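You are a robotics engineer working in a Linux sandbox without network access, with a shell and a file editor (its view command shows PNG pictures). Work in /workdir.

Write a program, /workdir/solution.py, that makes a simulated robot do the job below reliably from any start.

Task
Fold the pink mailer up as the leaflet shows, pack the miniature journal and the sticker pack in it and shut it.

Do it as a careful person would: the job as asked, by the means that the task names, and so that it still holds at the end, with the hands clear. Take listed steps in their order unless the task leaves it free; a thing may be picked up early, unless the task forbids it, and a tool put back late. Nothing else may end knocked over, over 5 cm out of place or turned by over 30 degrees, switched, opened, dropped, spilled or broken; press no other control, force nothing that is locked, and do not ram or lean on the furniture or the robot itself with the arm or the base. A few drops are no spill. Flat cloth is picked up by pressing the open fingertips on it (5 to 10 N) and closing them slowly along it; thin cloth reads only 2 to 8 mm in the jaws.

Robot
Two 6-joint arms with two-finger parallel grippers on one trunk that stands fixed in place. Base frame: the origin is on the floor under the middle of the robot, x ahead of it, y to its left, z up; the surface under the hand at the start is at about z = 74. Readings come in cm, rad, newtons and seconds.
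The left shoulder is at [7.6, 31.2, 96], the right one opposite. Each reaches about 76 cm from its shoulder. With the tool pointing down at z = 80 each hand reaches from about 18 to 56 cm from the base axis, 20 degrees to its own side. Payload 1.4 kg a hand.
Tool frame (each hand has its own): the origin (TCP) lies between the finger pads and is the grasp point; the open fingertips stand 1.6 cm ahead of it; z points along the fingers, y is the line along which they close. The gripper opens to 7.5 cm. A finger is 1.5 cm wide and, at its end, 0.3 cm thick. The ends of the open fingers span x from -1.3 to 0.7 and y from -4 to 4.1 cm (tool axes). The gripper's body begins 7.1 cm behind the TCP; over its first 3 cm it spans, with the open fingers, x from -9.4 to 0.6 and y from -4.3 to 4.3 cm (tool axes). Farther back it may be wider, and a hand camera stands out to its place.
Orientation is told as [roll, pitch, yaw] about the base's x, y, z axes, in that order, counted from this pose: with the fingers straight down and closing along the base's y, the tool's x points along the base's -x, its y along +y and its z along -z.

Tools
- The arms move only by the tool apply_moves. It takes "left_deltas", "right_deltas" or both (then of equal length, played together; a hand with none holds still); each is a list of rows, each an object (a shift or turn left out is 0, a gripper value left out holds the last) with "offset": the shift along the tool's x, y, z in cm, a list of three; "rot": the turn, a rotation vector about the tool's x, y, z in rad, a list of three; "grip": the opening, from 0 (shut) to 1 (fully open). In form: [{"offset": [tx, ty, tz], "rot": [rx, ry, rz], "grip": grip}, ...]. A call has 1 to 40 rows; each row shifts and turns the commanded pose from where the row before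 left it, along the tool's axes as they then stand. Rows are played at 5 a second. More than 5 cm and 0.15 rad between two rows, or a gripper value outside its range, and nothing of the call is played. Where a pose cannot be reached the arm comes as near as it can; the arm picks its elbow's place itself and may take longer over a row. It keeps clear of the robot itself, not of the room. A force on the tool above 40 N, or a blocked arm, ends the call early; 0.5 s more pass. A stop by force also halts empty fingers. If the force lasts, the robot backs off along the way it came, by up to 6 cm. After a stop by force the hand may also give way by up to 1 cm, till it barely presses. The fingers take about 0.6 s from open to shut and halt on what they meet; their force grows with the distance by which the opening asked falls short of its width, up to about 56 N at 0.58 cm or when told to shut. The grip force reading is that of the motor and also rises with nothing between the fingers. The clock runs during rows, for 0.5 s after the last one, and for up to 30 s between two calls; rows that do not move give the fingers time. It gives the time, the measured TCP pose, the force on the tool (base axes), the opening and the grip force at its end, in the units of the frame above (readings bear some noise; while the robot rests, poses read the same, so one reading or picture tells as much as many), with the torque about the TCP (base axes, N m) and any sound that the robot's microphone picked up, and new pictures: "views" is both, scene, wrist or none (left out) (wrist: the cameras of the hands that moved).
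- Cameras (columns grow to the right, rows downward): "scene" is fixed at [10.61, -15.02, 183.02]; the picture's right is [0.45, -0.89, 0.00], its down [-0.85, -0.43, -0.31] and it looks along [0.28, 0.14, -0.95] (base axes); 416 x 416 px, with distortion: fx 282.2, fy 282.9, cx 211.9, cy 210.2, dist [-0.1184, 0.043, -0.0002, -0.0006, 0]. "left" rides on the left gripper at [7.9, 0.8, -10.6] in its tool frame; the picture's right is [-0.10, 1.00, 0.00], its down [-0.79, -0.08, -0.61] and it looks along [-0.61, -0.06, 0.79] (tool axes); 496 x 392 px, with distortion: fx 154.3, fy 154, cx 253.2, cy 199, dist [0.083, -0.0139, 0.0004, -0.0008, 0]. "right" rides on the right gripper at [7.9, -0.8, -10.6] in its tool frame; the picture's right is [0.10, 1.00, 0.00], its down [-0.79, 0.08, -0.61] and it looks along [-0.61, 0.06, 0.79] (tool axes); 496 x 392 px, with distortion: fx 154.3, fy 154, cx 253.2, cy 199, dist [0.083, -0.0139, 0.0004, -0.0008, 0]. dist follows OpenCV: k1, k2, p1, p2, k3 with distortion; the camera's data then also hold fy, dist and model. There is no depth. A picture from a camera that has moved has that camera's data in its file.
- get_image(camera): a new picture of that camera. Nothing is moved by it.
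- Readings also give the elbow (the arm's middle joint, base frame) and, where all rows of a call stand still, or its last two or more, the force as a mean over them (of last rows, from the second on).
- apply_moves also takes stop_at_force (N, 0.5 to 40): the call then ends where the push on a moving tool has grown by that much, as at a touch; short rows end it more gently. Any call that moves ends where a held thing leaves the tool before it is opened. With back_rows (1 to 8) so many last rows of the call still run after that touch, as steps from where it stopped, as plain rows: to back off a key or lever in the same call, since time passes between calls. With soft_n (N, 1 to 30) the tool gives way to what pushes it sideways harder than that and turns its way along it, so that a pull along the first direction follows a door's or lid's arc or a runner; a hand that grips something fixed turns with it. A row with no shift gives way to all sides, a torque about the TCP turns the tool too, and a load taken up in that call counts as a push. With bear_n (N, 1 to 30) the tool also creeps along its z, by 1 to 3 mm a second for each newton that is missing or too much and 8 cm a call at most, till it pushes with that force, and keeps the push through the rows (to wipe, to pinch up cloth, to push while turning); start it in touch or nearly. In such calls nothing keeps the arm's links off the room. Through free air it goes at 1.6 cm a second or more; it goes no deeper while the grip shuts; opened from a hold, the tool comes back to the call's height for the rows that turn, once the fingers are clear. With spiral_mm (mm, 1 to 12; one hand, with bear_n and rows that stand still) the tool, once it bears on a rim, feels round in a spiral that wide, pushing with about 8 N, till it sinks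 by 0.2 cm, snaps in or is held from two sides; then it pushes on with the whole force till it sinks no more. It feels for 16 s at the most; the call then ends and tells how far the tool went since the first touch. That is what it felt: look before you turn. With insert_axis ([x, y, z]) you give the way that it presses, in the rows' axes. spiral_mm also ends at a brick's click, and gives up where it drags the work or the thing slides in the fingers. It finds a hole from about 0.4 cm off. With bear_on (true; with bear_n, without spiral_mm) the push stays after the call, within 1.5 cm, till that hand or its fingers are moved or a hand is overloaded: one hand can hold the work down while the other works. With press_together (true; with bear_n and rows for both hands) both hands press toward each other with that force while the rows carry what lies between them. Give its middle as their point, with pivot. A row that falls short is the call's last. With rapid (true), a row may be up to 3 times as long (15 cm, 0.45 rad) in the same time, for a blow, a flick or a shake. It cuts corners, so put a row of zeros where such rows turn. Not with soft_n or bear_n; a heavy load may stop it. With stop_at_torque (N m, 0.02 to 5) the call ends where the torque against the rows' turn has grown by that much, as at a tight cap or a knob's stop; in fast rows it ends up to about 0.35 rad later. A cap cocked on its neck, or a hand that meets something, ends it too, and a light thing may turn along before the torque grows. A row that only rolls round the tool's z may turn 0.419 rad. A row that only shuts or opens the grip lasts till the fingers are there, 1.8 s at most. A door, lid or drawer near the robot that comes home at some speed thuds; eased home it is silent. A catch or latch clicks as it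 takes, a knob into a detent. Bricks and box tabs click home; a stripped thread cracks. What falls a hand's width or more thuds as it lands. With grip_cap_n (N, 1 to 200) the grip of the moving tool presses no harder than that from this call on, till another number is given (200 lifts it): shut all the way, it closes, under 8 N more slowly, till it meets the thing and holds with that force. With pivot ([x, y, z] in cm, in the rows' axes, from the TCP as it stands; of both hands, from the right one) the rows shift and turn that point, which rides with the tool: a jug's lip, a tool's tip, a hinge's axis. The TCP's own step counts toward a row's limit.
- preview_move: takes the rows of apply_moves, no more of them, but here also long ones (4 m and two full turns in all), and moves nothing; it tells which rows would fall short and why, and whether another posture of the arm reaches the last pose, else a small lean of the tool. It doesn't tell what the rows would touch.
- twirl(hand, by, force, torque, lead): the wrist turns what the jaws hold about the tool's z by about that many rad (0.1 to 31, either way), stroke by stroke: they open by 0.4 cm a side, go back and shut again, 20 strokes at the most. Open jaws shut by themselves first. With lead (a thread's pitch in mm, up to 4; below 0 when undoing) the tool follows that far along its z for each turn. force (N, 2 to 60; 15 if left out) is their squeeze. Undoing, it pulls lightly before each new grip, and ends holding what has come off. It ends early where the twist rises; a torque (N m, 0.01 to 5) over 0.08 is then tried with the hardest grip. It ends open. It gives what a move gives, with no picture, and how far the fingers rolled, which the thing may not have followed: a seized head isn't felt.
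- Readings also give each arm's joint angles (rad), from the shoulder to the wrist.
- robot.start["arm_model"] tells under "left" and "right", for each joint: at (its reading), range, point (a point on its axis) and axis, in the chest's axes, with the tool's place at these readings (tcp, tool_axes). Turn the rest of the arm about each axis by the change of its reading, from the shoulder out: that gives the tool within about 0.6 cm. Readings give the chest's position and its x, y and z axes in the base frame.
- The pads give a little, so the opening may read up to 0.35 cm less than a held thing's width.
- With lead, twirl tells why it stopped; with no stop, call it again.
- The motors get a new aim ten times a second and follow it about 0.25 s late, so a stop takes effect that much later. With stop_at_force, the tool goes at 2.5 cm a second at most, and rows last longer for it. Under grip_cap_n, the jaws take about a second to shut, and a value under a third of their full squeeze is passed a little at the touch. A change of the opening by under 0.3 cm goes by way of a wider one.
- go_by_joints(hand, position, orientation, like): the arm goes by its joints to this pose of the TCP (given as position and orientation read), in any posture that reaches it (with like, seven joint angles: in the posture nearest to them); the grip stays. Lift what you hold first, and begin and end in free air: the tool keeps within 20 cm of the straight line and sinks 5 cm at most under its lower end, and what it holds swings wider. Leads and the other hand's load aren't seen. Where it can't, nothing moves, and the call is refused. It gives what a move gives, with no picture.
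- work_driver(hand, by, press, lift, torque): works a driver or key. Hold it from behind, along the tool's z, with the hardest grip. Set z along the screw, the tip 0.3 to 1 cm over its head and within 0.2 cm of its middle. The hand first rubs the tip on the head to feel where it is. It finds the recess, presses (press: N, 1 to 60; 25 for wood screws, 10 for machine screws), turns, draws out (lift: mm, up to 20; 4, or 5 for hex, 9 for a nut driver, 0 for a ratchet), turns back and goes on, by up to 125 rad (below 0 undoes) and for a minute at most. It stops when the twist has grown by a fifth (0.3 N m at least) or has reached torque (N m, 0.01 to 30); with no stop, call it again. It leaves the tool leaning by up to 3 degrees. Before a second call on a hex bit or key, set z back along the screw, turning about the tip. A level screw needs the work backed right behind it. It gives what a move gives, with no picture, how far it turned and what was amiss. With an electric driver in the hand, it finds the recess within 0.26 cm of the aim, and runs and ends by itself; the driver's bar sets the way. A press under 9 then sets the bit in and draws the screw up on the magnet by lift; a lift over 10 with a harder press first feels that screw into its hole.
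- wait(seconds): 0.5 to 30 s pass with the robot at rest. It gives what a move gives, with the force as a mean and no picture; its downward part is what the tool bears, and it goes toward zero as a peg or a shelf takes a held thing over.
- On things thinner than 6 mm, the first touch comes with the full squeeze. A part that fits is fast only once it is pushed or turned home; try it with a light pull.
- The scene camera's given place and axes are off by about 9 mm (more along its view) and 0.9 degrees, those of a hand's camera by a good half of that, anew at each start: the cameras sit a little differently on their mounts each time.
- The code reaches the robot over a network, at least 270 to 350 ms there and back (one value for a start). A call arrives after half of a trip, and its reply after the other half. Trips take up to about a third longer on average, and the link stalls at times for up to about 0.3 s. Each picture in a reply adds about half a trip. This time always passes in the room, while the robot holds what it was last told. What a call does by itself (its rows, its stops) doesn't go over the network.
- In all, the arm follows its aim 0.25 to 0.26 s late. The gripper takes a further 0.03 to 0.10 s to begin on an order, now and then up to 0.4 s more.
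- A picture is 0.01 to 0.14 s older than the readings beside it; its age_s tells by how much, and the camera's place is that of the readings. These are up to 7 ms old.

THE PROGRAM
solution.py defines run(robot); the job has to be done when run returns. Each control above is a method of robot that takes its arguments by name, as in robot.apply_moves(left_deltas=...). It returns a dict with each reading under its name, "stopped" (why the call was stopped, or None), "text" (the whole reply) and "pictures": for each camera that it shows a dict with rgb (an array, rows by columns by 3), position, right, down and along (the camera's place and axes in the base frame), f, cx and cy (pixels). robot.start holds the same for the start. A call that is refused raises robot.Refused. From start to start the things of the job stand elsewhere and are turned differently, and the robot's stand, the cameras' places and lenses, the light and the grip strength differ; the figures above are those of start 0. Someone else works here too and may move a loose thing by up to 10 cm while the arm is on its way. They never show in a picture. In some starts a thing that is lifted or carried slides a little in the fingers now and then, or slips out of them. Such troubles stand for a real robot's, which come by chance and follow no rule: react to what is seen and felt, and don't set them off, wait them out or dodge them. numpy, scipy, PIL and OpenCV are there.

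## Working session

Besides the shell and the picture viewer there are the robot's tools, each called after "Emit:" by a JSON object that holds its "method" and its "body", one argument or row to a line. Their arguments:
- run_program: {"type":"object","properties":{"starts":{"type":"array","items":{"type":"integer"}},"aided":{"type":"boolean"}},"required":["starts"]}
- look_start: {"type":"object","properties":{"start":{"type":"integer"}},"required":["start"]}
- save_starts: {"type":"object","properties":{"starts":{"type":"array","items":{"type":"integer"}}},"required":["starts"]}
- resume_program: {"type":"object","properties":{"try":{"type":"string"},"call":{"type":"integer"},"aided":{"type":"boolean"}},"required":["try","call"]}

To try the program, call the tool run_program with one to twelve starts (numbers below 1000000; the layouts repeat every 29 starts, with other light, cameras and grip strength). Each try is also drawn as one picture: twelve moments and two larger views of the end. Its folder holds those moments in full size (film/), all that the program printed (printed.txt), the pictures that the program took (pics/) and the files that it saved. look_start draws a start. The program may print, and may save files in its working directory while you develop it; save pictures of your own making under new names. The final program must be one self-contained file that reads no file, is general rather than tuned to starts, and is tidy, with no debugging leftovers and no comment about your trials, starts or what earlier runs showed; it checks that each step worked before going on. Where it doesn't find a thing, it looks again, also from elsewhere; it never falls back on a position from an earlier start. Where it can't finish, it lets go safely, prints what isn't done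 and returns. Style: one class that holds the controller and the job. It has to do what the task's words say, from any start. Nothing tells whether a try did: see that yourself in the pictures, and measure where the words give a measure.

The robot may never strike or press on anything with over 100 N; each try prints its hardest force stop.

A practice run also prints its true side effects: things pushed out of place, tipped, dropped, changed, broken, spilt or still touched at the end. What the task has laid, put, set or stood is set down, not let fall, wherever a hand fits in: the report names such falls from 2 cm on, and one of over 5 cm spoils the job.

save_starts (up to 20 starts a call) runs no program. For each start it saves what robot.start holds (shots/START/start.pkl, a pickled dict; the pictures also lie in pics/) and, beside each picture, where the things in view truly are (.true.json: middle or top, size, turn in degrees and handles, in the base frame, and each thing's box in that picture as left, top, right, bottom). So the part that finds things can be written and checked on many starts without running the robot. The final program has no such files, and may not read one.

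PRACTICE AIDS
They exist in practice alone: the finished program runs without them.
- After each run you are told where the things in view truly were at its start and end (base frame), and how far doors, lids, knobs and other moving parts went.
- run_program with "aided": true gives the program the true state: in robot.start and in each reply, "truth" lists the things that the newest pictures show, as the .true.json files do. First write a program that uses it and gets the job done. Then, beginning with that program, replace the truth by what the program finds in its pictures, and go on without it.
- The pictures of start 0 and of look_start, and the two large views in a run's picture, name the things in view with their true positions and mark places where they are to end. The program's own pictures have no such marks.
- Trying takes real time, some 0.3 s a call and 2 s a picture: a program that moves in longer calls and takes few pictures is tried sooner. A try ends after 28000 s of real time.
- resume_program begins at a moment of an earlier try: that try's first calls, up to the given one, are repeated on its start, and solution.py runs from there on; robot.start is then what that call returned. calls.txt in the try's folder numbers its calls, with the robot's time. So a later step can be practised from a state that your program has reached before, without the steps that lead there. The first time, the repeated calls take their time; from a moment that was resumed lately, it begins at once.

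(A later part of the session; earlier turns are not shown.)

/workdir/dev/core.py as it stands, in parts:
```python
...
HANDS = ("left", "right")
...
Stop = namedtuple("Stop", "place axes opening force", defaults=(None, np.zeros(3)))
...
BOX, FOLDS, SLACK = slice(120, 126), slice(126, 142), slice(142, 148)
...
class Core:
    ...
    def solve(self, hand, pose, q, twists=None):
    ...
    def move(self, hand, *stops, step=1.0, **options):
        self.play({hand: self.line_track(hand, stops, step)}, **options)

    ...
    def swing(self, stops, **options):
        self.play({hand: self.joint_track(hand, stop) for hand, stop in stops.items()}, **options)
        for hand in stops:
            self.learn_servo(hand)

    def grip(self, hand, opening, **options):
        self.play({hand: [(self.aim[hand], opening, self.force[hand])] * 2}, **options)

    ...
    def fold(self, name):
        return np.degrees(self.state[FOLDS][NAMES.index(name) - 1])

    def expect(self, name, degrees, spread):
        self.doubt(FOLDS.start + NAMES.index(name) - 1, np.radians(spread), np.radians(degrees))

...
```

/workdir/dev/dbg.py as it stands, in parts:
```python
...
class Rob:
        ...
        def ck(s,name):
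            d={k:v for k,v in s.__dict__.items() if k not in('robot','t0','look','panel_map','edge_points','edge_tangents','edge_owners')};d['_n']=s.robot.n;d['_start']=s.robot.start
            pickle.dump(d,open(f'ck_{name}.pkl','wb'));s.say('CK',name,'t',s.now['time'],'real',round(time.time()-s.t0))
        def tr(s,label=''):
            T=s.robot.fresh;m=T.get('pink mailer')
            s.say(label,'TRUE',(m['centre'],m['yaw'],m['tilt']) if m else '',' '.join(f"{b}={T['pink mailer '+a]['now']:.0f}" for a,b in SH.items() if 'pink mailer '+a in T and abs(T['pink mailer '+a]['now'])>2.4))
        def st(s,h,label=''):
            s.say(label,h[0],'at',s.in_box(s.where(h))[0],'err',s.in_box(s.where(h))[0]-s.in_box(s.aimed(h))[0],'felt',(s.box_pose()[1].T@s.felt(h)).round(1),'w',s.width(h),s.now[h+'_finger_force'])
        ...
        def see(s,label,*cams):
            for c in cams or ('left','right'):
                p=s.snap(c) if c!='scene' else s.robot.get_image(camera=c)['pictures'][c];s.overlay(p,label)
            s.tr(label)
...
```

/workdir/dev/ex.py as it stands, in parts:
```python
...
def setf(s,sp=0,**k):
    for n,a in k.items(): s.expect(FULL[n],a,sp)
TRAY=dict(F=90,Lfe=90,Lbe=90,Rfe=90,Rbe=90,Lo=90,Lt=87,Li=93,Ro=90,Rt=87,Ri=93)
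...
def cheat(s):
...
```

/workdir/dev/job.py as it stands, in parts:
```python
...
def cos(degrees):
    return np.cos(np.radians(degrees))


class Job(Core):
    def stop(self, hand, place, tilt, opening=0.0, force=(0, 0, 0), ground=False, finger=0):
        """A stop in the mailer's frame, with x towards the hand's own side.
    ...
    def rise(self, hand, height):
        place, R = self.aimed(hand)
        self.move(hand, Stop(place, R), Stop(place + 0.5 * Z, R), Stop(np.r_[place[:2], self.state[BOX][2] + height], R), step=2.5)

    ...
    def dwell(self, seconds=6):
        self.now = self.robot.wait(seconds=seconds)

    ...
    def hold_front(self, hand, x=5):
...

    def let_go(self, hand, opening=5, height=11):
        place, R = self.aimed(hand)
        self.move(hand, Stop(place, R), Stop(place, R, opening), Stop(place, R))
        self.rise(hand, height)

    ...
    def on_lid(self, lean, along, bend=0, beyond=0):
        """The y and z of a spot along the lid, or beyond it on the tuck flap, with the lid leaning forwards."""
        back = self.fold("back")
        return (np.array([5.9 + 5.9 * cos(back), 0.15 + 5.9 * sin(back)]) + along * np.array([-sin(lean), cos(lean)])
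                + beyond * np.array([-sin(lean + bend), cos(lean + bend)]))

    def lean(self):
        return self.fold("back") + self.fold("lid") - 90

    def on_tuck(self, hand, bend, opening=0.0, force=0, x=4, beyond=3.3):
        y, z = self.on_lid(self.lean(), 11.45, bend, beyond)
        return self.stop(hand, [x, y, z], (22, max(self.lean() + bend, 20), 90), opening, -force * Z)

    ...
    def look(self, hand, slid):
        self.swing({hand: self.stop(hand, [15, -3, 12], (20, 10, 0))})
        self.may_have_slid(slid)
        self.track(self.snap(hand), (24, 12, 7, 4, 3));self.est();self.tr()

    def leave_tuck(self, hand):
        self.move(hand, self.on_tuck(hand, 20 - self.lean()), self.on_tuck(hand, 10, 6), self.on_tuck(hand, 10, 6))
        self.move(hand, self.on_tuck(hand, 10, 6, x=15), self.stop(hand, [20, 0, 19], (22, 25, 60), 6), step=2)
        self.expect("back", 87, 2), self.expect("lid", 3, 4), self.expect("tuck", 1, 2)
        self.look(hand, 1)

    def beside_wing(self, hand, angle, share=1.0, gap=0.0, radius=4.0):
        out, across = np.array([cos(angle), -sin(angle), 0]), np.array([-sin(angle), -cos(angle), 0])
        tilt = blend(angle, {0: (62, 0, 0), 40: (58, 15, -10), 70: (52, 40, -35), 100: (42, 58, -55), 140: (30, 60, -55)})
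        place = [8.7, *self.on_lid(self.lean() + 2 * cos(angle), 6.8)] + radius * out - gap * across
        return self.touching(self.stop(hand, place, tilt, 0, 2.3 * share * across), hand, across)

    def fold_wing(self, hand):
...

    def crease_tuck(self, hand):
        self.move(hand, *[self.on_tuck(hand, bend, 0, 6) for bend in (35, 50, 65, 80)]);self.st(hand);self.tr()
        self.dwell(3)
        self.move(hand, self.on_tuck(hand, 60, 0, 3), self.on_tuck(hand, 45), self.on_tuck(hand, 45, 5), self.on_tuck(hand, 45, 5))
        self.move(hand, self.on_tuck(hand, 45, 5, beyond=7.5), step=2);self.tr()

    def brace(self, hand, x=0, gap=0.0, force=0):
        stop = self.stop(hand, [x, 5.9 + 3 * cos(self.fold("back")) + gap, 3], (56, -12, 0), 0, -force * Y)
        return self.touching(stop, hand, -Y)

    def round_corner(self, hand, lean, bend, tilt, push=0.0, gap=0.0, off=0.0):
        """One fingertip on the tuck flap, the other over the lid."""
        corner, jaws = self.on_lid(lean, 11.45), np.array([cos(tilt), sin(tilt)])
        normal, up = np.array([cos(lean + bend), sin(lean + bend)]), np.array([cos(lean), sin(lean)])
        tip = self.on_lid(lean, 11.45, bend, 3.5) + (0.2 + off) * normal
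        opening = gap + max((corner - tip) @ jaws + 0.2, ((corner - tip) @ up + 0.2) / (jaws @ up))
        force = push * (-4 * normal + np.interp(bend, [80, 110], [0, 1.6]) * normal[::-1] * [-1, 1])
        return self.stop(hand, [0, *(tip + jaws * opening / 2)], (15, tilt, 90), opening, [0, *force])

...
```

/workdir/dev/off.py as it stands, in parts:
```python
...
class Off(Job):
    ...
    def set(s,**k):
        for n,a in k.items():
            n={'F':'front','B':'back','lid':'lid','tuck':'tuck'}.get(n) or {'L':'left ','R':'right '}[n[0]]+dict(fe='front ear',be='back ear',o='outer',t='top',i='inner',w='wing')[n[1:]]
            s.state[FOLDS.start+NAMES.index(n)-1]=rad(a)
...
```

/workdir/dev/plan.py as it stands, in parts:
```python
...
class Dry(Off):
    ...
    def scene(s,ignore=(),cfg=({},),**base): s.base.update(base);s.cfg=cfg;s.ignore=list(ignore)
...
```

Emit:
{"method": "resume_program", "body": {
  "try": "067_start1",
  "call": 337,
  "aided": true
}}

```text
start 1: the program ran to its end; ended at 911 s after 20 calls; force stops 0; side effects: mailer back is still touched; mailer flap is still touched; picture: runs/070_start1/film.png
truly, at the start (base frame, cm): pink mailer middle [37.6, -0.7, 74.1], turned -84.0 degrees; miniature journal middle [31.5, 42.5, 74.9], turned 28.0 degrees; pink mailer inside top [38.0, -0.7, 74.3], turned -84.0 degrees; sticker pack middle [26.7, -28.2, 74.8], turned 44.0 degrees; pink mailer right front ear middle [30.2, -13.7, 74.1], turned to -0.0 degrees (shut 90.0, open 0.0); pink mailer left inner wall middle [35.6, 18.5, 74.1], turned to 0.0 degrees (shut 90.0, open 0.0); pink mailer left wall top middle [35.9, 15.3, 74.1], turned to 0.0 degrees (shut 90.0, open 0.0); pink mailer left outer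 wall middle [36.2, 12.0, 74.1], turned to -0.0 degrees (shut 90.0, open 0.0); pink mailer right outer wall middle [38.9, -13.4, 74.1], turned to -0.0 degrees (shut 90.0, open 0.0); pink mailer right wall top middle [39.2, -16.7, 74.1], turned to 0.0 degrees (shut 90.0, open 0.0); pink mailer right inner wall middle [39.6, -19.9, 74.1], turned to 0.0 degrees (shut 90.0, open 0.0); pink mailer left front ear middle [27.6, 10.4, 74.1], turned to -0.0 degrees (shut 90.0, open 0.0); pink mailer left back ear middle [45.0, 12.2, 74.1], turned to 0.0 degrees (shut 90.0, open 0.0); pink mailer front wall middle [28.8, -1.6, 74.1], turned to 0.0 degrees (shut 90.0, open 0.0); pink mailer right back ear middle [47.5, -11.8, 74.1], turned to 0.0 degrees (shut 90.0, open 0.0); pink mailer left lid wing middle [54.0, 11.9, 74.1], turned to 0.0 degrees (shut 90.0, open 0.0)
truly, at the end (base frame, cm): pink mailer middle [39.3, -0.4, 74.2], turned -93.0 degrees; miniature journal middle [31.5, 42.5, 74.9], turned 28.0 degrees; pink mailer inside top [39.7, -0.4, 74.3], turned -93.0 degrees; sticker pack middle [26.7, -28.2, 74.8], turned 44.0 degrees; pink mailer back wall middle [45.1, -0.8, 77.2], turned to 91.3 degrees (shut 90.0, open 0.0); pink mailer tuck flap middle [41.0, -0.4, 93.6], turned to 1.5 degrees (shut 90.0, open 0.0); pink mailer lid middle [43.4, -0.6, 85.6], turned to 15.3 degrees (shut 90.0, open 0.0); pink mailer right lid wing middle [40.8, -9.3, 85.1], turned to 87.9 degrees (shut 90.0, open 0.0); pink mailer left inner wall middle [39.9, 8.7, 77.2], turned to 95.2 degrees (shut 90.0, open 0.0); pink mailer left outer wall middle [39.9, 9.4, 77.1], turned to 89.6 degrees (shut 90.0, open 0.0); pink mailer left wall top middle [39.9, 9.1, 80.1], turned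 to 84.1 degrees (shut 90.0, open 0.0); pink mailer left lid wing middle [41.8, 8.0, 85.0], turned to 95.8 degrees (shut 90.0, open 0.0); pink mailer right inner wall middle [38.8, -9.5, 77.3], turned to 91.4 degrees (shut 90.0, open 0.0); pink mailer right wall top middle [38.7, -9.9, 80.1], turned to 87.9 degrees (shut 90.0, open 0.0); pink mailer right outer wall middle [38.7, -10.2, 77.2], turned to 89.5 degrees (shut 90.0, open 0.0); pink mailer front wall middle [33.4, 0.0, 77.1], turned to 89.4 degrees (shut 90.0, open 0.0)
truly, parts that move: pink mailer right front ear turns from 90 (shut) to 0 (open) degrees: -0 at the start, -0 to -0 on the way, -0 at the end; pink mailer left inner wall turns from 90 (shut) to 0 (open) degrees: 0 at the start, 0 to 95.2 on the way, 95.2 at the end; pink mailer left wall top turns from 90 (shut) to 0 (open) degrees: 0 at the start, 0 to 84.1 on the way, 84.1 at the end; pink mailer left outer wall turns from 90 (shut) to 0 (open) degrees: -0 at the start, -0 to 89.6 on the way, 89.6 at the end; pink mailer right outer wall turns from 90 (shut) to 0 (open) degrees: -0 at the start, -0 to 89.5 on the way, 89.5 at the end; pink mailer right wall top turns from 90 (shut) to 0 (open) degrees: 0 at the start, 0 to 88 on the way, 87.9 at the end; pink mailer right inner wall turns from 90 (shut) to 0 (open) degrees: 0 at the start, 0 to 91.4 on the way, 91.4 at the end; pink mailer left front ear turns from 90 (shut) to 0 (open) degrees: -0 at the start, -0 to -0 on the way, -0 at the end
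```

```bash
cd /workdir; dev/L | tail -18
```

```text
[346]  TRUE ([39.4, -0.5, 74.2], -94.0, 1) B=91 lid=14 tuck=4 Lw=5 Rw=88
[349]  l at [-11.82   0.42  12.61] err [ 0.13 -1.04  0.04] felt [ 2.9  1.3 -0.7] w 0.0 43.7
[349]  TRUE ([39.4, -0.5, 74.2], -93.0, 0) B=91 lid=16 Lw=55 Rw=88
[350]  l at [-8.87 -0.9  12.29] err [ 0.28 -0.94 -0.33] felt [2.3 1.9 0.5] w 0.0 43.6
[350]  TRUE ([39.4, -0.5, 74.2], -93.0, 0) B=91 lid=16 Lw=98 Rw=88
[351]  l at [-5.55  1.29 12.96] err [ 0.2  -0.22  0.3 ] felt [ 3.   4.1 -2.1] w 0.0 44.3
[351]  TRUE ([39.4, -0.5, 74.2], -93.0, 0) B=91 lid=16 Lw=160 Rw=88
[352]  TRUE ([39.4, -0.5, 74.2], -93.0, 0) B=91 lid=16 Lw=162 Rw=88
[353]  TRUE ([39.4, -0.5, 74.2], -93.0, 0) B=91 lid=15 Lw=96 Rw=88
[355] track l 0.8 [39.76 -0.59 74.03] [ -0.1   0.4 -93.3] slack [-0.    0.    0.09]
[355] EST [39.76 -0.59] -93.3 B=90 lid=17 tuck=3 Lw=88 Rw=87
[355]  TRUE ([39.4, -0.4, 74.2], -93.0, 0) B=91 lid=15 Lw=96 Rw=88
[355] CK wing2 t 903.2 real 49
[357]  l at [0.01 6.5  2.89] err [ 0.01  0.02 -0.11] felt [-0.3 -0.3  0.1] w 0.0 44.1
[357]  TRUE ([39.3, -0.4, 74.2], -93.0, 0) B=91 lid=15 Lw=96 Rw=88
[357] CK braced t 910.5 real 56
[357] EXC Trouble('the right hand cannot reach [38.9 -4.4 90.7]') ['exp:9', 'crease_tuck:294', 'move:325', 'line_track:307']
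[357] END t 910.5 real 56
```

```bash
cd /workdir; python3 - <<'E'
s=open('dev/job.py').read()
s=s.replace('''    def crease_tuck(self, hand):
        self.move(hand, *[self.on_tuck(hand, bend, 0, 6) for bend in (35, 50, 65, 80)])''','''    def crease_tuck(self, hand):
        self.expect("back", 88, 2), self.expect("lid", 2, 2)
        self.move(hand, *[self.on_tuck(hand, bend, 0, 3) for bend in (35, 50, 65, 80)])''')
open('dev/job.py','w').write(s)
E
cat > /tmp/e.py <<'E'
def exp(s):
    s.crease_tuck('right');s.st('left');s.ck('creased');s.see('creased')
    h='right';rc=lambda *k,**o:s.round_corner(h,*k,**o)
    up=rc(0,45,20,0,2,1.5);up=up._replace(place=up.place+3.5*Z)
    s.move(h,s.on_tuck(h,20,5,beyond=9),up,rc(0,45,20,0,1.5,.8),step=2);s.see('pre')
    for k in ((0,45,20,0,1),(0,70,20,.8,.5),(5,90,20,1,.3),(25,97,25,1),(45,105,32,1)):
        s.move(h,rc(*k),step=.5);s.st(h,k);s.st('left');s.tr()
    s.ck('lean45');s.see('45')
E
cat > /tmp/p.py <<'E'
import sys;sys.path.insert(0,'/workdir/dev')
from plan import *
from ex import setf,TRAY
exec(open('/tmp/e.py').read())
s=Dry(39.7,0,-93);s.sounds=[];s.below=1
s.scene(['tuck'],B=88,lid=2,Lw=90,Rw=90,**TRAY);s.set(**s.base)
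s.swing({'left':s.brace('left'),'right':s.on_tuck('right',20)});print('--')
exp(s)
E
python3 /tmp/p.py;dev/X 070_start1 braced < /tmp/e.py
```

```text
<module>:7 l left wing:fing -0.9 @[-2.9  5.4  7.1] | lid:fing -1.0 @[-5.1  4.1  9.4] | lid:tip -0.2 @[-1.2  6.3  4.9] | back:tip 0.1 @[-0.1  6.6  3.3]
--
```

Emit:
{"method": "resume_program", "body": {
  "try": "070_start1",
  "call": 357,
  "aided": true
}}

```text
start 1: the program ran to its end; ended at 941 s after 16 calls; force stops 0; side effects: mailer back is still touched; mailer lid is still touched; mailer left dust is still touched; picture: runs/071_start1/film.png
truly, at the start (base frame, cm): pink mailer middle [37.6, -0.7, 74.1], turned -84.0 degrees; miniature journal middle [31.5, 42.5, 74.9], turned 28.0 degrees; pink mailer inside top [38.0, -0.7, 74.3], turned -84.0 degrees; sticker pack middle [26.7, -28.2, 74.8], turned 44.0 degrees; pink mailer right front ear middle [30.2, -13.7, 74.1], turned to -0.0 degrees (shut 90.0, open 0.0); pink mailer left inner wall middle [35.6, 18.5, 74.1], turned to 0.0 degrees (shut 90.0, open 0.0); pink mailer left wall top middle [35.9, 15.3, 74.1], turned to 0.0 degrees (shut 90.0, open 0.0); pink mailer left outer wall middle [36.2, 12.0, 74.1], turned to -0.0 degrees (shut 90.0, open 0.0); pink mailer right outer wall middle [38.9, -13.4, 74.1], turned to -0.0 degrees (shut 90.0, open 0.0); pink mailer right wall top middle [39.2, -16.7, 74.1], turned to 0.0 degrees (shut 90.0, open 0.0); pink mailer right inner wall middle [39.6, -19.9, 74.1], turned to 0.0 degrees (shut 90.0, open 0.0); pink mailer left front ear middle [27.6, 10.4, 74.1], turned to -0.0 degrees (shut 90.0, open 0.0); pink mailer left back ear middle [45.0, 12.2, 74.1], turned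 to 0.0 degrees (shut 90.0, open 0.0); pink mailer front wall middle [28.8, -1.6, 74.1], turned to 0.0 degrees (shut 90.0, open 0.0); pink mailer right back ear middle [47.5, -11.8, 74.1], turned to 0.0 degrees (shut 90.0, open 0.0); pink mailer left lid wing middle [54.0, 11.9, 74.1], turned to 0.0 degrees (shut 90.0, open 0.0)
truly, at the end (base frame, cm): pink mailer middle [39.9, -2.8, 74.1], turned -96.0 degrees; miniature journal middle [31.5, 42.5, 74.9], turned 28.0 degrees; pink mailer inside top [40.3, -2.8, 74.3], turned -96.0 degrees; sticker pack middle [26.7, -28.2, 74.8], turned 44.0 degrees; pink mailer back wall middle [45.7, -3.3, 77.1], turned to 91.3 degrees (shut 90.0, open 0.0); pink mailer tuck flap middle [33.1, -2.1, 84.9], turned to 40.7 degrees (shut 90.0, open 0.0); pink mailer lid middle [40.6, -2.8, 82.8], turned to 60.3 degrees (shut 90.0, open 0.0); pink mailer left inner wall middle [40.8, 6.3, 77.2], turned to 93.5 degrees (shut 90.0, open 0.0); pink mailer left outer wall middle [40.9, 7.1, 77.1], turned to 89.5 degrees (shut 90.0, open 0.0); pink mailer left wall top middle [40.9, 6.7, 80.1], turned to 85.8 degrees (shut 90.0, open 0.0); pink mailer left lid wing middle [42.1, 7.7, 83.7], turned to -27.3 degrees (shut 90.0, open 0.0); pink mailer front wall middle [34.0, -2.2, 77.1], turned to 89.4 degrees (shut 90.0, open 0.0); pink mailer right lid wing middle [38.7, -11.4, 80.9], turned to 88.2 degrees (shut 90.0, open 0.0); pink mailer right back ear middle [42.2, -12.5, 76.9], turned to 89.5 degrees (shut 90.0, open 0.0); pink mailer right inner wall middle [39.1, -11.8, 77.2], turned to 91.5 degrees (shut 90.0, open 0.0); pink mailer right wall top middle [39.0, -12.2, 80.1], turned to 87.8 degrees (shut 90.0, open 0.0)
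truly, parts that move: pink mailer right front ear turns from 90 (shut) to 0 (open) degrees: -0 at the start, -0 to -0 on the way, -0 at the end; pink mailer left inner wall turns from 90 (shut) to 0 (open) degrees: 0 at the start, 0 to 95.2 on the way, 93.5 at the end; pink mailer left wall top turns from 90 (shut) to 0 (open) degrees: 0 at the start, 0 to 86.3 on the way, 85.8 at the end; pink mailer left outer wall turns from 90 (shut) to 0 (open) degrees: -0 at the start, -0 to 90.4 on the way, 89.5 at the end; pink mailer right outer wall turns from 90 (shut) to 0 (open) degrees: -0 at the start, -0 to 89.5 on the way, 89.5 at the end; pink mailer right wall top turns from 90 (shut) to 0 (open) degrees: 0 at the start, 0 to 88 on the way, 87.8 at the end; pink mailer right inner wall turns from 90 (shut) to 0 (open) degrees: 0 at the start, 0 to 91.5 on the way, 91.5 at the end; pink mailer left front ear turns from 90 (shut) to 0 (open) degrees: -0 at the start, -0 to 89.5 on the way, 89.5 at the end
```

```bash
cd /workdir; dev/L; dev/V 3 0.6 '0'
```

```text
/workdir/runs/071_start1
[358]  r at [ 5.18  3.16 17.81] err [ 1.17  0.31 -0.26] felt [-2.8  0.7 -2.4] w 0.29 5.3
[358]  TRUE ([40.0, -1.8, 75.0], -92.0, 9) B=91 lid=14 tuck=73 Lw=30 Rw=88
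[361]  TRUE ([39.6, -2.9, 74.2], -91.0, 0) B=91 lid=7 tuck=39 Lw=21
[361]  l at [0.01 6.79 2.72] err [ 0.01  0.31 -0.28] felt [-1.1 -1.1  1.3] w 0.0 43.9
[361] CK creased t 923.8 real 14
[363] creased TRUE ([39.6, -2.9, 74.2], -91.0, 0) B=91 lid=7 tuck=39 Lw=21 Rw=88
[366] pre TRUE ([39.5, -2.9, 74.2], -91.0, 0) B=91 lid=7 tuck=39 Lw=21
[367] (0, 45, 20, 0, 1) r at [ 0.1   5.79 20.66] err [ 0.1   0.28 -0.09] felt [-0.2 -0.5  0.4] w 3.73 0.1
[367]  l at [0.09 6.71 2.8 ] err [ 0.09  0.23 -0.2 ] felt [-1.3 -1.   1.3] w 0.0 44.2
[367]  TRUE ([39.5, -3.0, 74.2], -91.0, 0) B=91 lid=7 tuck=39 Lw=21
[368] (0, 70, 20, 0.8, 0.5) r at [ 0.6   4.26 18.8 ] err [ 0.6  -0.57 -0.79] felt [-0.5 -0.7 -1.7] w 4.13 0.1
[368]  l at [0.07 6.66 2.75] err [ 0.07  0.17 -0.25] felt [-1.3 -0.9  1.4] w 0.0 43.9
[368]  TRUE ([39.5, -3.0, 74.1], -91.0, 0) B=91 lid=15 tuck=41 Lw=20 Rw=88
[369] (5, 90, 20, 1, 0.3) r at [ 0.65  3.53 18.03] err [ 0.65 -0.02 -0.03] felt [-1.1  0.3 -4.5] w 4.12 0.1
[369]  l at [0.07 6.66 2.75] err [ 0.07  0.17 -0.25] felt [-1.3 -0.9  1.4] w 0.0 43.9
[369]  TRUE ([39.2, -3.0, 74.1], -91.0, 0) B=91 lid=20 tuck=41 Lw=20 Rw=88
[370] (25, 97, 25, 1) r at [ 0.65  1.15 17.22] err [0.65 1.28 1.7 ] felt [-2.6  1.4 -8.7] w 3.71 0.1
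[370]  l at [0.04 6.69 2.78] err [ 0.04  0.2  -0.22] felt [-1.2 -0.9  1.4] w 0.0 44.2
[370]  TRUE ([39.2, -3.0, 74.1], -91.0, 0) B=91 lid=30 tuck=41 Lw=7 Rw=88
[371] (45, 105, 32, 1) r at [ 0.24 -1.91 13.12] err [0.24 0.42 0.92] felt [-1.5  4.  -6. ] w 3.72 0.1
[371]  l at [0.17 7.19 2.71] err [ 0.17  0.71 -0.29] felt [-2.4 -2.4  1.8] w 0.0 43.5
[371]  TRUE ([39.9, -2.8, 74.1], -96.0, 0) B=91 lid=60 tuck=41 Lw=-27 Rw=88
[371] CK lean45 t 939.8 real 32
[373] 45 TRUE ([39.9, -2.8, 74.1], -96.0, 0) B=91 lid=60 tuck=41 Lw=-27 Rw=88
[373] END t 939.8 real 33
```

View /workdir/view/a.png

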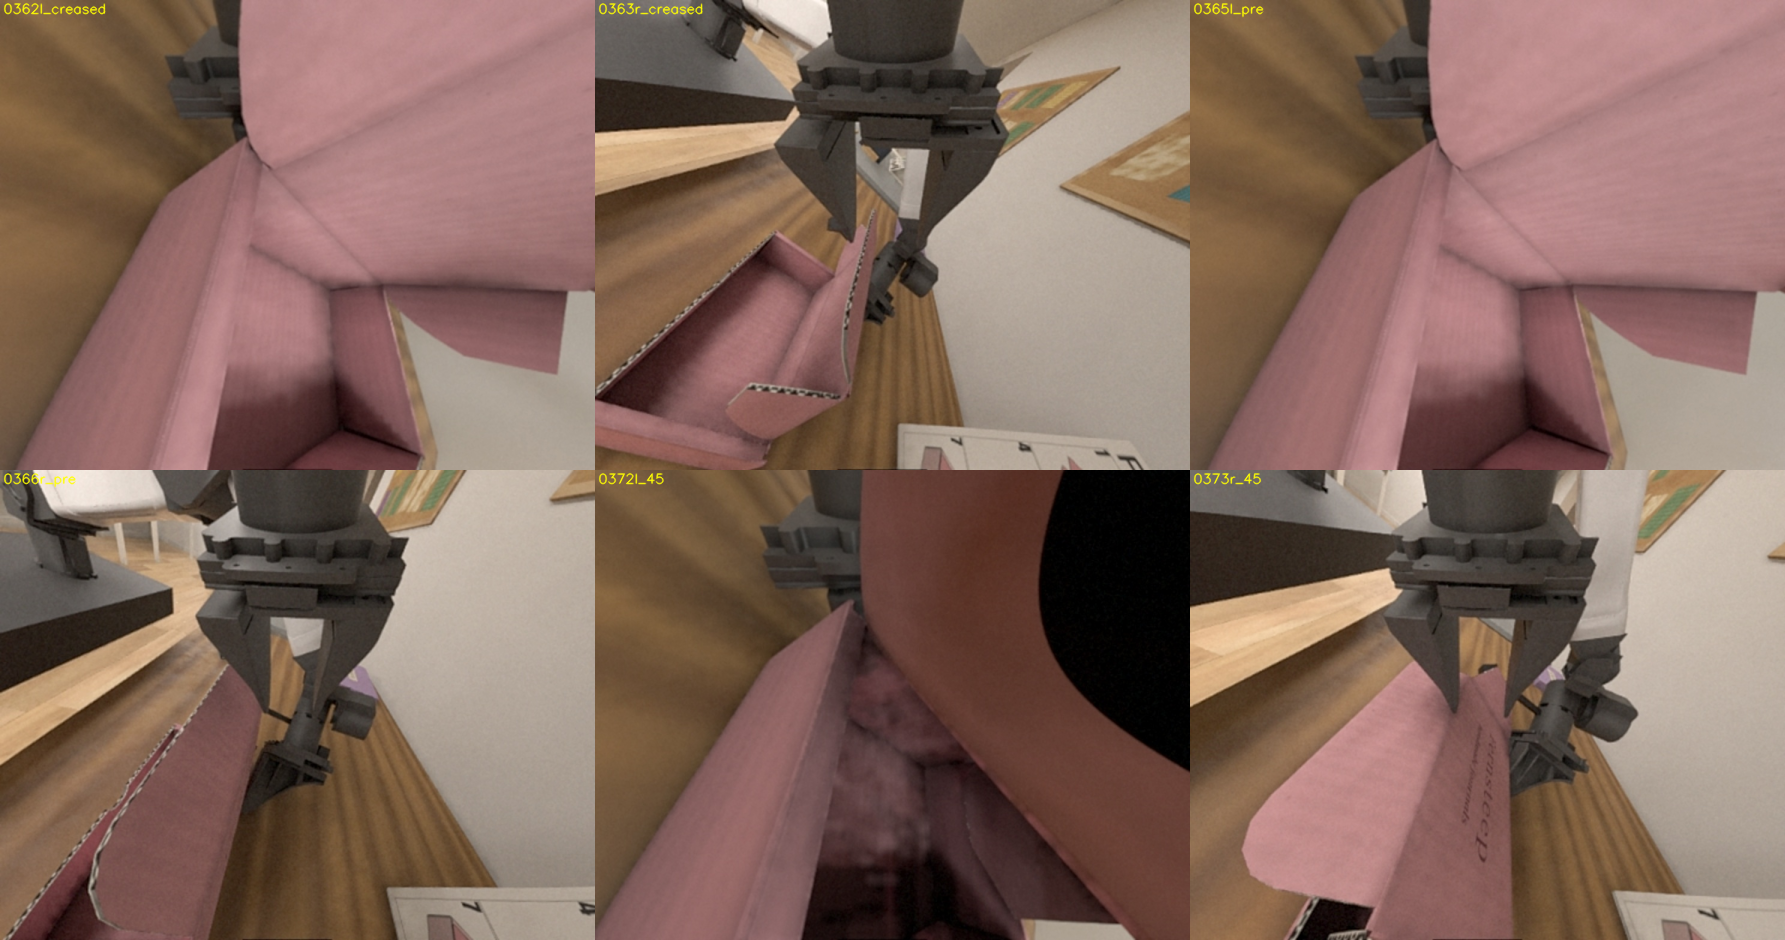

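```bash
cd /workdir; cat > /tmp/r.py <<'E'
import sys;sys.path.insert(0,'/workdir/dev')
from plan import *
for xc in (39,42,45):
  s=Off(xc,0,-90);s.set(B=87)
  for inw in (22,35,45,55,65):
    o=[]
    for f in range(0,125,10):
        y,z=s.on_lid(-3,11.45,f+3,3.3);st=s.stop('right',[5,y,z],(inw,f,90))
        q=s.solve('right',st,[.5,.6,1.6,.6,1.57,0]);lim=s.chain['right']['range']
        if q is None:o.append('  -  ');continue
        m=np.minimum(q-lim[:,0],lim[:,1]-q);o.append(f'{m.min():.2f}/{m.argmin()}')
    print(xc,inw,' '.join(o))
E
python3 /tmp/r.py
```

```text
39 22 0.21/3 0.53/3 0.80/3 1.05/5 1.01/2 0.82/2 0.65/2 0.52/2 0.27/3 -0.17/3 -0.53/3 -0.78/3 -0.93/3
39 35 0.44/3 0.72/3 0.98/3 0.98/5 0.88/2 0.69/2 0.53/2 0.41/2 0.15/3 -0.26/3 -0.58/3 -0.80/3 -0.94/3
39 45 0.60/3 0.86/3 0.96/4 0.95/5 0.80/2 0.63/2 0.48/2 0.37/2 0.09/3 -0.29/3 -0.58/3 -0.79/3 -0.91/3
39 55 0.64/4 0.70/4 0.76/4 0.83/4 0.75/2 0.59/2 0.46/2 0.37/2 0.05/3 -0.28/3 -0.55/3 -0.74/3 -0.86/3
39 65 0.47/4 0.51/4 0.56/4 0.61/4 0.66/4 0.59/2 0.48/2 0.35/3 0.04/3 -0.24/3 -0.47/3 -0.64/3 -0.76/3
42 22 0.02/3 0.45/3 0.75/3 1.01/5 0.98/5 0.91/2 0.73/2 0.60/2 0.31/3 -0.10/3 -0.44/3 -0.69/3 -0.84/3
42 35 0.32/3 0.65/3 0.94/3 0.95/5 0.91/5 0.79/2 0.63/2 0.51/2 0.20/3 -0.17/3 -0.48/3 -0.70/3 -0.84/3
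42 45 0.50/3 0.80/3 0.94/4 0.92/5 0.88/5 0.73/2 0.58/2 0.47/2 0.15/3 -0.19/3 -0.48/3 -0.68/3 -0.81/3
42 55 0.63/4 0.69/4 0.74/4 0.80/4 0.86/5 0.70/2 0.57/2 0.46/3 0.13/3 -0.18/3 -0.44/3 -0.62/3 -0.75/3
42 65 0.46/4 0.50/4 0.55/4 0.59/4 0.64/4 0.68/4 0.60/2 0.41/3 0.13/3 -0.14/3 -0.36/3 -0.53/3 -0.66/3
45 22   -   0.34/3 0.70/3 0.98/5 0.95/5 0.90/5 0.82/5 0.70/2 0.35/3 -0.03/3 -0.36/3 -0.59/3 -0.74/3
45 35 0.13/3 0.56/3 0.88/3 0.92/5 0.89/5 0.84/5 0.73/2 0.61/2 0.26/3 -0.09/3 -0.38/3 -0.60/3 -0.74/3
45 45 0.37/3 0.71/3 0.92/5 0.89/5 0.86/5 0.80/5 0.69/2 0.56/3 0.22/3 -0.11/3 -0.37/3 -0.57/3 -0.71/3
45 55 0.56/3 0.68/4 0.73/4 0.78/4 0.84/4 0.79/5 0.69/2 0.51/3 0.20/3 -0.09/3 -0.33/3 -0.52/3 -0.65/3
45 65 0.45/4 0.49/4 0.53/4 0.58/4 0.62/4 0.65/4 0.68/4 0.47/3 0.21/3 -0.04/3 -0.26/3 -0.43/3 -0.55/3
```

```bash
cd /workdir; python3 - <<'E'
s=open('dev/job.py').read()
def rep(a,b,new):
    global s
    s=s[:s.index("    def "+a)]+new+s[s.index("    def "+b):]
rep('on_tuck','look','''    def on_tuck(self, hand, lean, bend, opening=0.0, force=0, x=4.5, beyond=3.3):
        y, z = self.on_lid(lean, 11.45, bend, beyond)
        return self.stop(hand, [x, y, z], (30, max(lean + bend, 2), 90), opening, -force * Z)

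    def hold_tuck(self, hand):
        pose = self.lean(), self.fold("tuck")
        self.swing({hand: self.stop(hand, [19, -1, 18], (25, 25, 60), 6)})
        self.move(hand, self.on_tuck(hand, *pose, 6, x=16), self.on_tuck(hand, *pose, 6), step=2)
        self.move(hand, self.on_tuck(hand, *pose, 2), self.on_tuck(hand, *pose))
        self.grip(hand, 0);self.st(hand);self.tr()

    def crease_tuck(self, hand):
        self.expect("back", 84, 2)
        self.move(hand, *[self.on_tuck(hand, *pose) for pose in ((-8, 30), (-14, 60), (-20, 85), (-24, 103))]);self.st(hand);self.tr()
        self.dwell()
        self.move(hand, self.on_tuck(hand, -15, 80), self.on_tuck(hand, 0, 58));self.st(hand);self.tr()

    def steady_lid(self, hand):
        self.expect("back", 88, 2), self.expect("lid", 2, 4), self.expect("tuck", 58, 4)
        self.move(hand, self.on_tuck(hand, 0, 58), self.on_tuck(hand, 0, 58, 0, 6), step=0.5);self.st(hand);self.tr()

''')
rep('leave_tuck','beside_wing','''    def leave_tuck(self, hand):
        self.move(hand, self.on_tuck(hand, 0, 58), self.on_tuck(hand, 0, 58, 4), self.on_tuck(hand, 0, 58, 4))
        self.move(hand, self.on_tuck(hand, 0, 58, 4, x=7, beyond=7.5), self.on_tuck(hand, 0, 58, 4, x=18, beyond=7.5), step=2);self.tr()

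''')
a=s.rindex("    def crease_tuck");s=s[:a]+s[s.index("    def brace"):]
s=s.replace('''    def brace(self, hand, x=0, gap=0.0, force=0):
        stop = self.stop(hand, [x, 5.9 + 3 * cos(self.fold("back")) + gap, 3], (56, -12, 0), 0, -force * Y)''','''    def brace(self, hand, x=3.5, gap=0.0, force=0):
        stop = self.stop(hand, [x, 5.9 + 4 * cos(self.fold("back")) + gap, 4], (62, -8, 0), 0, -force * Y)''')
s=s.replace("return self.stop(hand, [0, *(tip + jaws * opening / 2)], (15, tilt, 90)","return self.stop(hand, [-3, *(tip + jaws * opening / 2)], (25, tilt, 90)")
s=s.replace('''self.move(hand, self.on_tuck(hand, *pose, 6, x=16), self.on_tuck(hand, *pose, 6), step=2)''','''self.move(hand, self.on_tuck(hand, *pose, 5, x=16, beyond=7), self.on_tuck(hand, *pose, 5, x=7, beyond=7), self.on_tuck(hand, *pose, 5), step=2)''')
open('dev/job.py','w').write(s)
E
cat > /tmp/e.py <<'E'
def exp(s):
    setf(s,**TRAY);setf(s,3,B=86);setf(s,4,lid=0,Lw=0,Rw=0);setf(s,2,tuck=0)
    if hasattr(s,'overlay'): cheat(s);s.scene=lambda *a,**k:0;sc=s.scene;del s.scene
    else: sc=s.scene
    s.look('left',1);s.hold_front('left',6.5);s.tr()
    s.hold_tuck('right');s.crease_tuck('right');sc(['left wing'],tuck=58);s.steady_lid('right');s.let_go('left');s.look('left',1);s.ck('creased')
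    s.fold_wing('left');sc([],Lw=90);s.leave_tuck('right');s.look('left',1)
    s.hold_tuck('left');s.state[BOX][[0,1,5]]=39,0,-np.pi/2;s.steady_lid('left');s.look('right',1);sc(['right wing']);s.fold_wing('right');sc([],Rw=90);s.leave_tuck('left');s.look('left',1);s.ck('wings')
E
cat > /tmp/p.py <<'E'
import sys;sys.path.insert(0,'/workdir/dev')
from plan import *
from ex import setf,TRAY
exec(open('/tmp/e.py').read())
s=Dry(42,0,-90);s.sounds=[];s.below=1;s.touch=['tuck','front']
s.scene(['tuck'],B=88,lid=2,**TRAY);s.set(**s.base)
s.swing({h:s.stop(h,[15,-3,12],(20,10,0)) for h in HANDS});print('--')
exp(s)
E
python3 /tmp/p.py;dev/X 066_start1 free < /tmp/e.py
```

```text
--
<module>:8/exp:5/hold_front:153 l left top:fing 0.4 @[-6.5 -6.8  2.6]
<module>:8/exp:5/hold_front:154 l left inner:fing 0.4 @[-6.5 -6.6  2.6] | left top:fing 0.4 @[-6.5 -5.9  2.6]
<module>:8/exp:5/hold_front:155 l left top:fing 0.4 @[-6.5 -5.9  2.6]
<module>:8/exp:5/hold_front:158 l front:fing -0.3 @[-6.5 -5.4  2.6] | left top:fing 0.4 @[-6.5 -5.9  2.6]
<module>:8/exp:5/hold_front:160 l left top:fing 0.4 @[-6.5 -5.9  2.6]
<module>:8/exp:6/hold_tuck:260 r joint3 0.9 @[16.   6.1 24.5]
<module>:8/exp:6/crease_tuck:266 r lid:tip 0.5 @[ 4.5  7.6 17.9] | other -0.8 @[ 4.5  7.9 17.1]
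<module>:8/exp:6/crease_tuck:268 r other -0.3 @[ 4.5  7.5 17.5] | lid:tip 0.5 @[ 4.5  6.5 18.2]
<module>:8/exp:6/steady_lid:272 r tuck:fing 0.5 @[ 4.5  3.3 19.2]
<module>:8/exp:6/let_go:180 l left top:fing 0.4 @[-6.5 -5.9  2.6]
<module>:8/exp:6/let_go:181/rise:41 l left top:fing 0.4 @[-6.5 -5.9  2.6] | other -1.3 @[-6.5 -5.9 11. ]
<module>:8/exp:6/look:275 l other -1.0 @[-6.8 -5.8 11. ] | tuck:fing 0.4 @[-10.2  -5.   11.2]
<module>:8/exp:7/leave_tuck:280 r tuck:fing 0.5 @[ 4.5  3.3 19.2]
<module>:8/exp:8/hold_tuck:261 l tuck:fing 0.5 @[-4.5  3.3 19.2]
<module>:8/exp:8/hold_tuck:262 l tuck:fing 0.5 @[-4.5  3.3 19.2]
<module>:8/exp:8/steady_lid:272 l tuck:fing -0.0 @[-4.5  3.8 19.2]
<module>:8/exp:8/leave_tuck:280 l tuck:fing 0.5 @[-4.5  3.3 19.2]
```

```bash
cd /workdir; python3 - <<'E'
s=open('dev/job.py').read()
s=s.replace("x=4.5, beyond=3.3","x=5.8, beyond=3.3").replace("(30, max(lean + bend, 2), 90)","(45, max(lean + bend, 0), 90)")
s=s.replace('''        self.move(hand, Stop(place, R), Stop(place, R, opening), Stop(place, R))
        self.rise(hand, height)''','''        self.move(hand, Stop(place, R), Stop(place, R, opening), Stop(place, R))
        self.move(hand, Stop(place + R[:, 2] * (self.state[BOX][2] + height - place[2]) / R[2, 2], R), step=2.5)''').replace("opening=5, height=11","opening=5, height=9")
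s=s.replace("self.on_tuck(hand, *pose, 5, x=16, beyond=7), self.on_tuck(hand, *pose, 5, x=7, beyond=7), ","self.on_tuck(hand, *pose, 5, x=13, beyond=7), ")
s=s.replace("self.on_tuck(hand, 0, 58, 4, x=7, beyond=7.5), self.on_tuck(hand, 0, 58, 4, x=18, beyond=7.5)","self.on_tuck(hand, 0, 58, 4, x=12, beyond=7), self.on_tuck(hand, 0, 58, 4, x=18, beyond=7.5)")
open('dev/job.py','w').write(s)
E
sed -i "s/hold_front('left',6.5)/hold_front('left')/" /tmp/e.py; python3 /tmp/p.py | grep -v "tuck:fing 0.5";dev/X 066_start1 free < /tmp/e.py
```

```text
--
<module>:8/exp:5/hold_front:154 l front:fing 0.4 @[-5.  -5.9  2.6]
<module>:8/exp:5/hold_front:155 l front:fing 0.4 @[-5.  -5.9  2.6]
<module>:8/exp:5/hold_front:158 l front:fing -0.3 @[-5.  -5.4  2.6]
<module>:8/exp:5/hold_front:160 l front:fing 0.4 @[-5.  -5.9  2.6]
<module>:8/exp:6/crease_tuck:266 r lid:tip -0.2 @[ 5.8  7.9 17.1]
<module>:8/exp:6/crease_tuck:268 r lid:tip -0.2 @[ 5.8  7.5 17.5]
<module>:8/exp:6/steady_lid:272 r tuck:tip 0.5 @[ 5.8  3.3 19.2]
<module>:8/exp:6/let_go:180 l front:fing 0.4 @[-5.  -5.9  2.6]
<module>:8/exp:6/look:275 l tuck:body 0.2 @[-10.3  -5.3   9.6] | tuck:fing 0.9 @[-11.2  -5.1   9.9]
<module>:8/exp:7/leave_tuck:280 r tuck:tip 0.5 @[ 5.8  3.3 19.2]
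<module>:8/exp:8/hold_tuck:261 l tuck:tip 0.5 @[-5.8  3.3 19.2]
<module>:8/exp:8/hold_tuck:262 l tuck:tip 0.5 @[-5.8  3.3 19.2]
<module>:8/exp:8/steady_lid:272 l tuck:fing 0.3 @[-5.8  4.8 19.2] | tuck:tip 0.1 @[-5.8  3.8 19.2]
<module>:8/exp:8/leave_tuck:280 l tuck:tip 0.5 @[-5.8  3.3 19.2]
```

```bash
cd /workdir; sed -i "s/s.let_go('left');/s.let_go('left');s.move('left',s.stop('left',[18,-7,10],(30,5,60)),step=2.5);/" /tmp/e.py; dev/X 066_start1 free < /tmp/e.py
```

```text
(no output)
```

Emit:
{"method": "resume_program", "body": {
  "try": "066_start1",
  "call": 321,
  "aided": true
}}

```text
start 1: the program ran to its end; ended at 831 s after 13 calls; force stops 1, the hardest at 44 N; side effects: mailer front is still touched; picture: runs/072_start1/film.png
truly, at the start (base frame, cm): pink mailer middle [37.6, -0.7, 74.1], turned -84.0 degrees; miniature journal middle [31.5, 42.5, 74.9], turned 28.0 degrees; pink mailer inside top [38.0, -0.7, 74.3], turned -84.0 degrees; sticker pack middle [26.7, -28.2, 74.8], turned 44.0 degrees; pink mailer right front ear middle [30.2, -13.7, 74.1], turned to -0.0 degrees (shut 90.0, open 0.0); pink mailer left inner wall middle [35.6, 18.5, 74.1], turned to 0.0 degrees (shut 90.0, open 0.0); pink mailer left wall top middle [35.9, 15.3, 74.1], turned to 0.0 degrees (shut 90.0, open 0.0); pink mailer left outer wall middle [36.2, 12.0, 74.1], turned to -0.0 degrees (shut 90.0, open 0.0); pink mailer right outer wall middle [38.9, -13.4, 74.1], turned to -0.0 degrees (shut 90.0, open 0.0); pink mailer right wall top middle [39.2, -16.7, 74.1], turned to 0.0 degrees (shut 90.0, open 0.0); pink mailer right inner wall middle [39.6, -19.9, 74.1], turned to 0.0 degrees (shut 90.0, open 0.0); pink mailer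 left front ear middle [27.6, 10.4, 74.1], turned to -0.0 degrees (shut 90.0, open 0.0); pink mailer left back ear middle [45.0, 12.2, 74.1], turned to 0.0 degrees (shut 90.0, open 0.0); pink mailer front wall middle [28.8, -1.6, 74.1], turned to 0.0 degrees (shut 90.0, open 0.0); pink mailer right back ear middle [47.5, -11.8, 74.1], turned to 0.0 degrees (shut 90.0, open 0.0); pink mailer left lid wing middle [54.0, 11.9, 74.1], turned to 0.0 degrees (shut 90.0, open 0.0)
truly, at the end (base frame, cm): pink mailer middle [43.1, -2.3, 74.1], turned -90.0 degrees; miniature journal middle [31.5, 42.5, 74.9], turned 28.0 degrees; pink mailer inside top [43.5, -2.3, 74.3], turned -90.0 degrees; sticker pack middle [26.7, -28.2, 74.8], turned 44.0 degrees; pink mailer left wall top middle [43.1, 7.2, 80.1], turned to 84.0 degrees (shut 90.0, open 0.0); pink mailer front wall middle [37.2, -2.3, 77.1], turned to 91.3 degrees (shut 90.0, open 0.0); pink mailer left inner wall middle [43.1, 6.9, 77.2], turned to 95.2 degrees (shut 90.0, open 0.0); pink mailer left outer wall middle [43.1, 7.6, 77.1], turned to 89.6 degrees (shut 90.0, open 0.0); pink mailer right wall top middle [43.1, -11.8, 80.1], turned to 88.0 degrees (shut 90.0, open 0.0); pink mailer left back ear middle [46.6, 7.2, 77.2], turned to 89.5 degrees (shut 90.0, open 0.0); pink mailer right lid wing middle [50.1, -13.2, 85.9], turned to -1.9 degrees (shut 90.0, open 0.0); pink mailer right outer wall middle [43.1, -12.1, 77.1], turned to 89.5 degrees (shut 90.0, open 0.0); pink mailer right inner wall middle [43.1, -11.4, 77.2], turned to 91.3 degrees (shut 90.0, open 0.0); pink mailer right back ear middle [46.6, -11.8, 77.2], turned to 89.6 degrees (shut 90.0, open 0.0); pink mailer left lid wing middle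 [49.8, 8.6, 85.9], turned to 4.8 degrees (shut 90.0, open 0.0); pink mailer back wall middle [49.3, -2.3, 77.1], turned to 84.2 degrees (shut 90.0, open 0.0)
truly, parts that move: pink mailer right front ear turns from 90 (shut) to 0 (open) degrees: -0 at the start, -0 to -0 on the way, -0 at the end; pink mailer left inner wall turns from 90 (shut) to 0 (open) degrees: 0 at the start, 0 to 95.2 on the way, 95.2 at the end; pink mailer left wall top turns from 90 (shut) to 0 (open) degrees: 0 at the start, 0 to 84.2 on the way, 84 at the end; pink mailer left outer wall turns from 90 (shut) to 0 (open) degrees: -0 at the start, -0 to 89.6 on the way, 89.6 at the end; pink mailer right outer wall turns from 90 (shut) to 0 (open) degrees: -0 at the start, -0 to 89.5 on the way, 89.5 at the end; pink mailer right wall top turns from 90 (shut) to 0 (open) degrees: 0 at the start, 0 to 88 on the way, 88 at the end; pink mailer right inner wall turns from 90 (shut) to 0 (open) degrees: 0 at the start, 0 to 91.3 on the way, 91.3 at the end; pink mailer left front ear turns from 90 (shut) to 0 (open) degrees: -0 at the start, -0 to -0 on the way, -0 at the end
```

```bash
cd /workdir; dev/L track
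```

```text
/workdir/runs/072_start1
[323] EST [42.09  0.03] -90.7 B=86 lid=-2 tuck=-3 Lw=-0 Rw=-3
[323]  TRUE ([41.7, 0.1, 74.1], -91.0, 0) Lw=5
[333] TEXT stops so far: 1, the hardest at 44 N
[333] TEXT stopped in row 2 (left hand): the force on the tool passed its limit at 44 N (the readings are from after the stop); the commanded pose is now the measured one
[334] TEXT stops so far: 1, the hardest at 44 N
[334] EXC Trouble('a move ended early (stopped in row 2 (left hand): the force on the tool passed its limit at 44 N (the readings are from after the stop); the commanded pose is now the measured one)') ['exp:7', 'hold_front:160', 'move:325', 'play:249']
[334] END t 830.8 real 25
```

```bash
cd /workdir; python3 - <<'E'
import pickle,numpy as np
np.set_printoptions(precision=2,suppress=True)
C=pickle.load(open('runs/072_start1/calls.pkl','rb'))
for n,k,r in C:
    m=[t for t in r.get('truth') or [] if t['name']=='pink mailer']
    print(n,len(k.get('left_deltas',[])),r.get('left_position'),r.get('left_contact_force'),r.get('left_width'),r.get('left_finger_force'),(m[0]['centre'],m[0]['yaw'],m[0]['tilt']) if m else '')
E
```

```text
apply_moves 5 [38.72, 15.68, 87.08] [-7.2, -0.2, -0.7] 0.0 41.9 ([41.7, 0.1, 74.1], -91.0, 0)
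get_image 0 None None None None ([41.7, 0.1, 74.1], -91.0, 0)
apply_moves 20 [34.89, 5.07, 86.04] [-6.5, 5.6, 0.7] 4.0 0.0 ([41.7, 0.1, 74.1], -91.0, 0)
apply_moves 5 [34.23, 5.5, 81.36] [-5.0, 7.0, 30.3] 3.94 0.0 ([41.7, 0.0, 74.1], -91.0, 0)
apply_moves 5 [37.62, 3.73, 81.56] [-7.2, 5.7, 19.7] 0.0 44.0 ([43.0, -1.9, 74.1], -90.0, 0)
apply_moves 2 [37.62, 3.72, 81.56] [-7.5, 4.9, 19.5] 0.0 44.2 ([43.0, -1.9, 74.1], -90.0, 0)
apply_moves 5 [37.39, 3.36, 81.57] [-0.8, 9.0, 23.2] 0.0 43.9 ([43.0, -2.0, 74.1], -90.0, 0)
apply_moves 1 [37.31, 3.26, 81.57] [1.6, 10.7, 25.5] 0.0 43.9 ([43.0, -2.0, 74.1], -90.0, 0)
apply_moves 1 [37.09, 3.33, 81.13] [0.4, 11.7, 30.4] 0.0 43.6 ([43.0, -2.0, 74.2], -90.0, 0)
apply_moves 1 [37.09, 3.31, 81.12] [0.8, 11.0, 29.8] 0.0 43.6 ([43.0, -2.0, 74.2], -90.0, 0)
apply_moves 1 [37.1, 3.28, 81.12] [-0.5, 12.3, 28.7] 0.0 44.0 ([43.1, -2.1, 74.2], -90.0, 0)
apply_moves 2 [37.53, 3.13, 81.73] [-0.4, 0.8, 1.2] 0.0 0.0 ([43.1, -2.3, 74.1], -90.0, 0)
go_by_joints 0 [37.57, 3.13, 81.78] [-0.3, 1.5, 2.0] 0.0 0.1 ([43.1, -2.3, 74.1], -90.0, 0)
```

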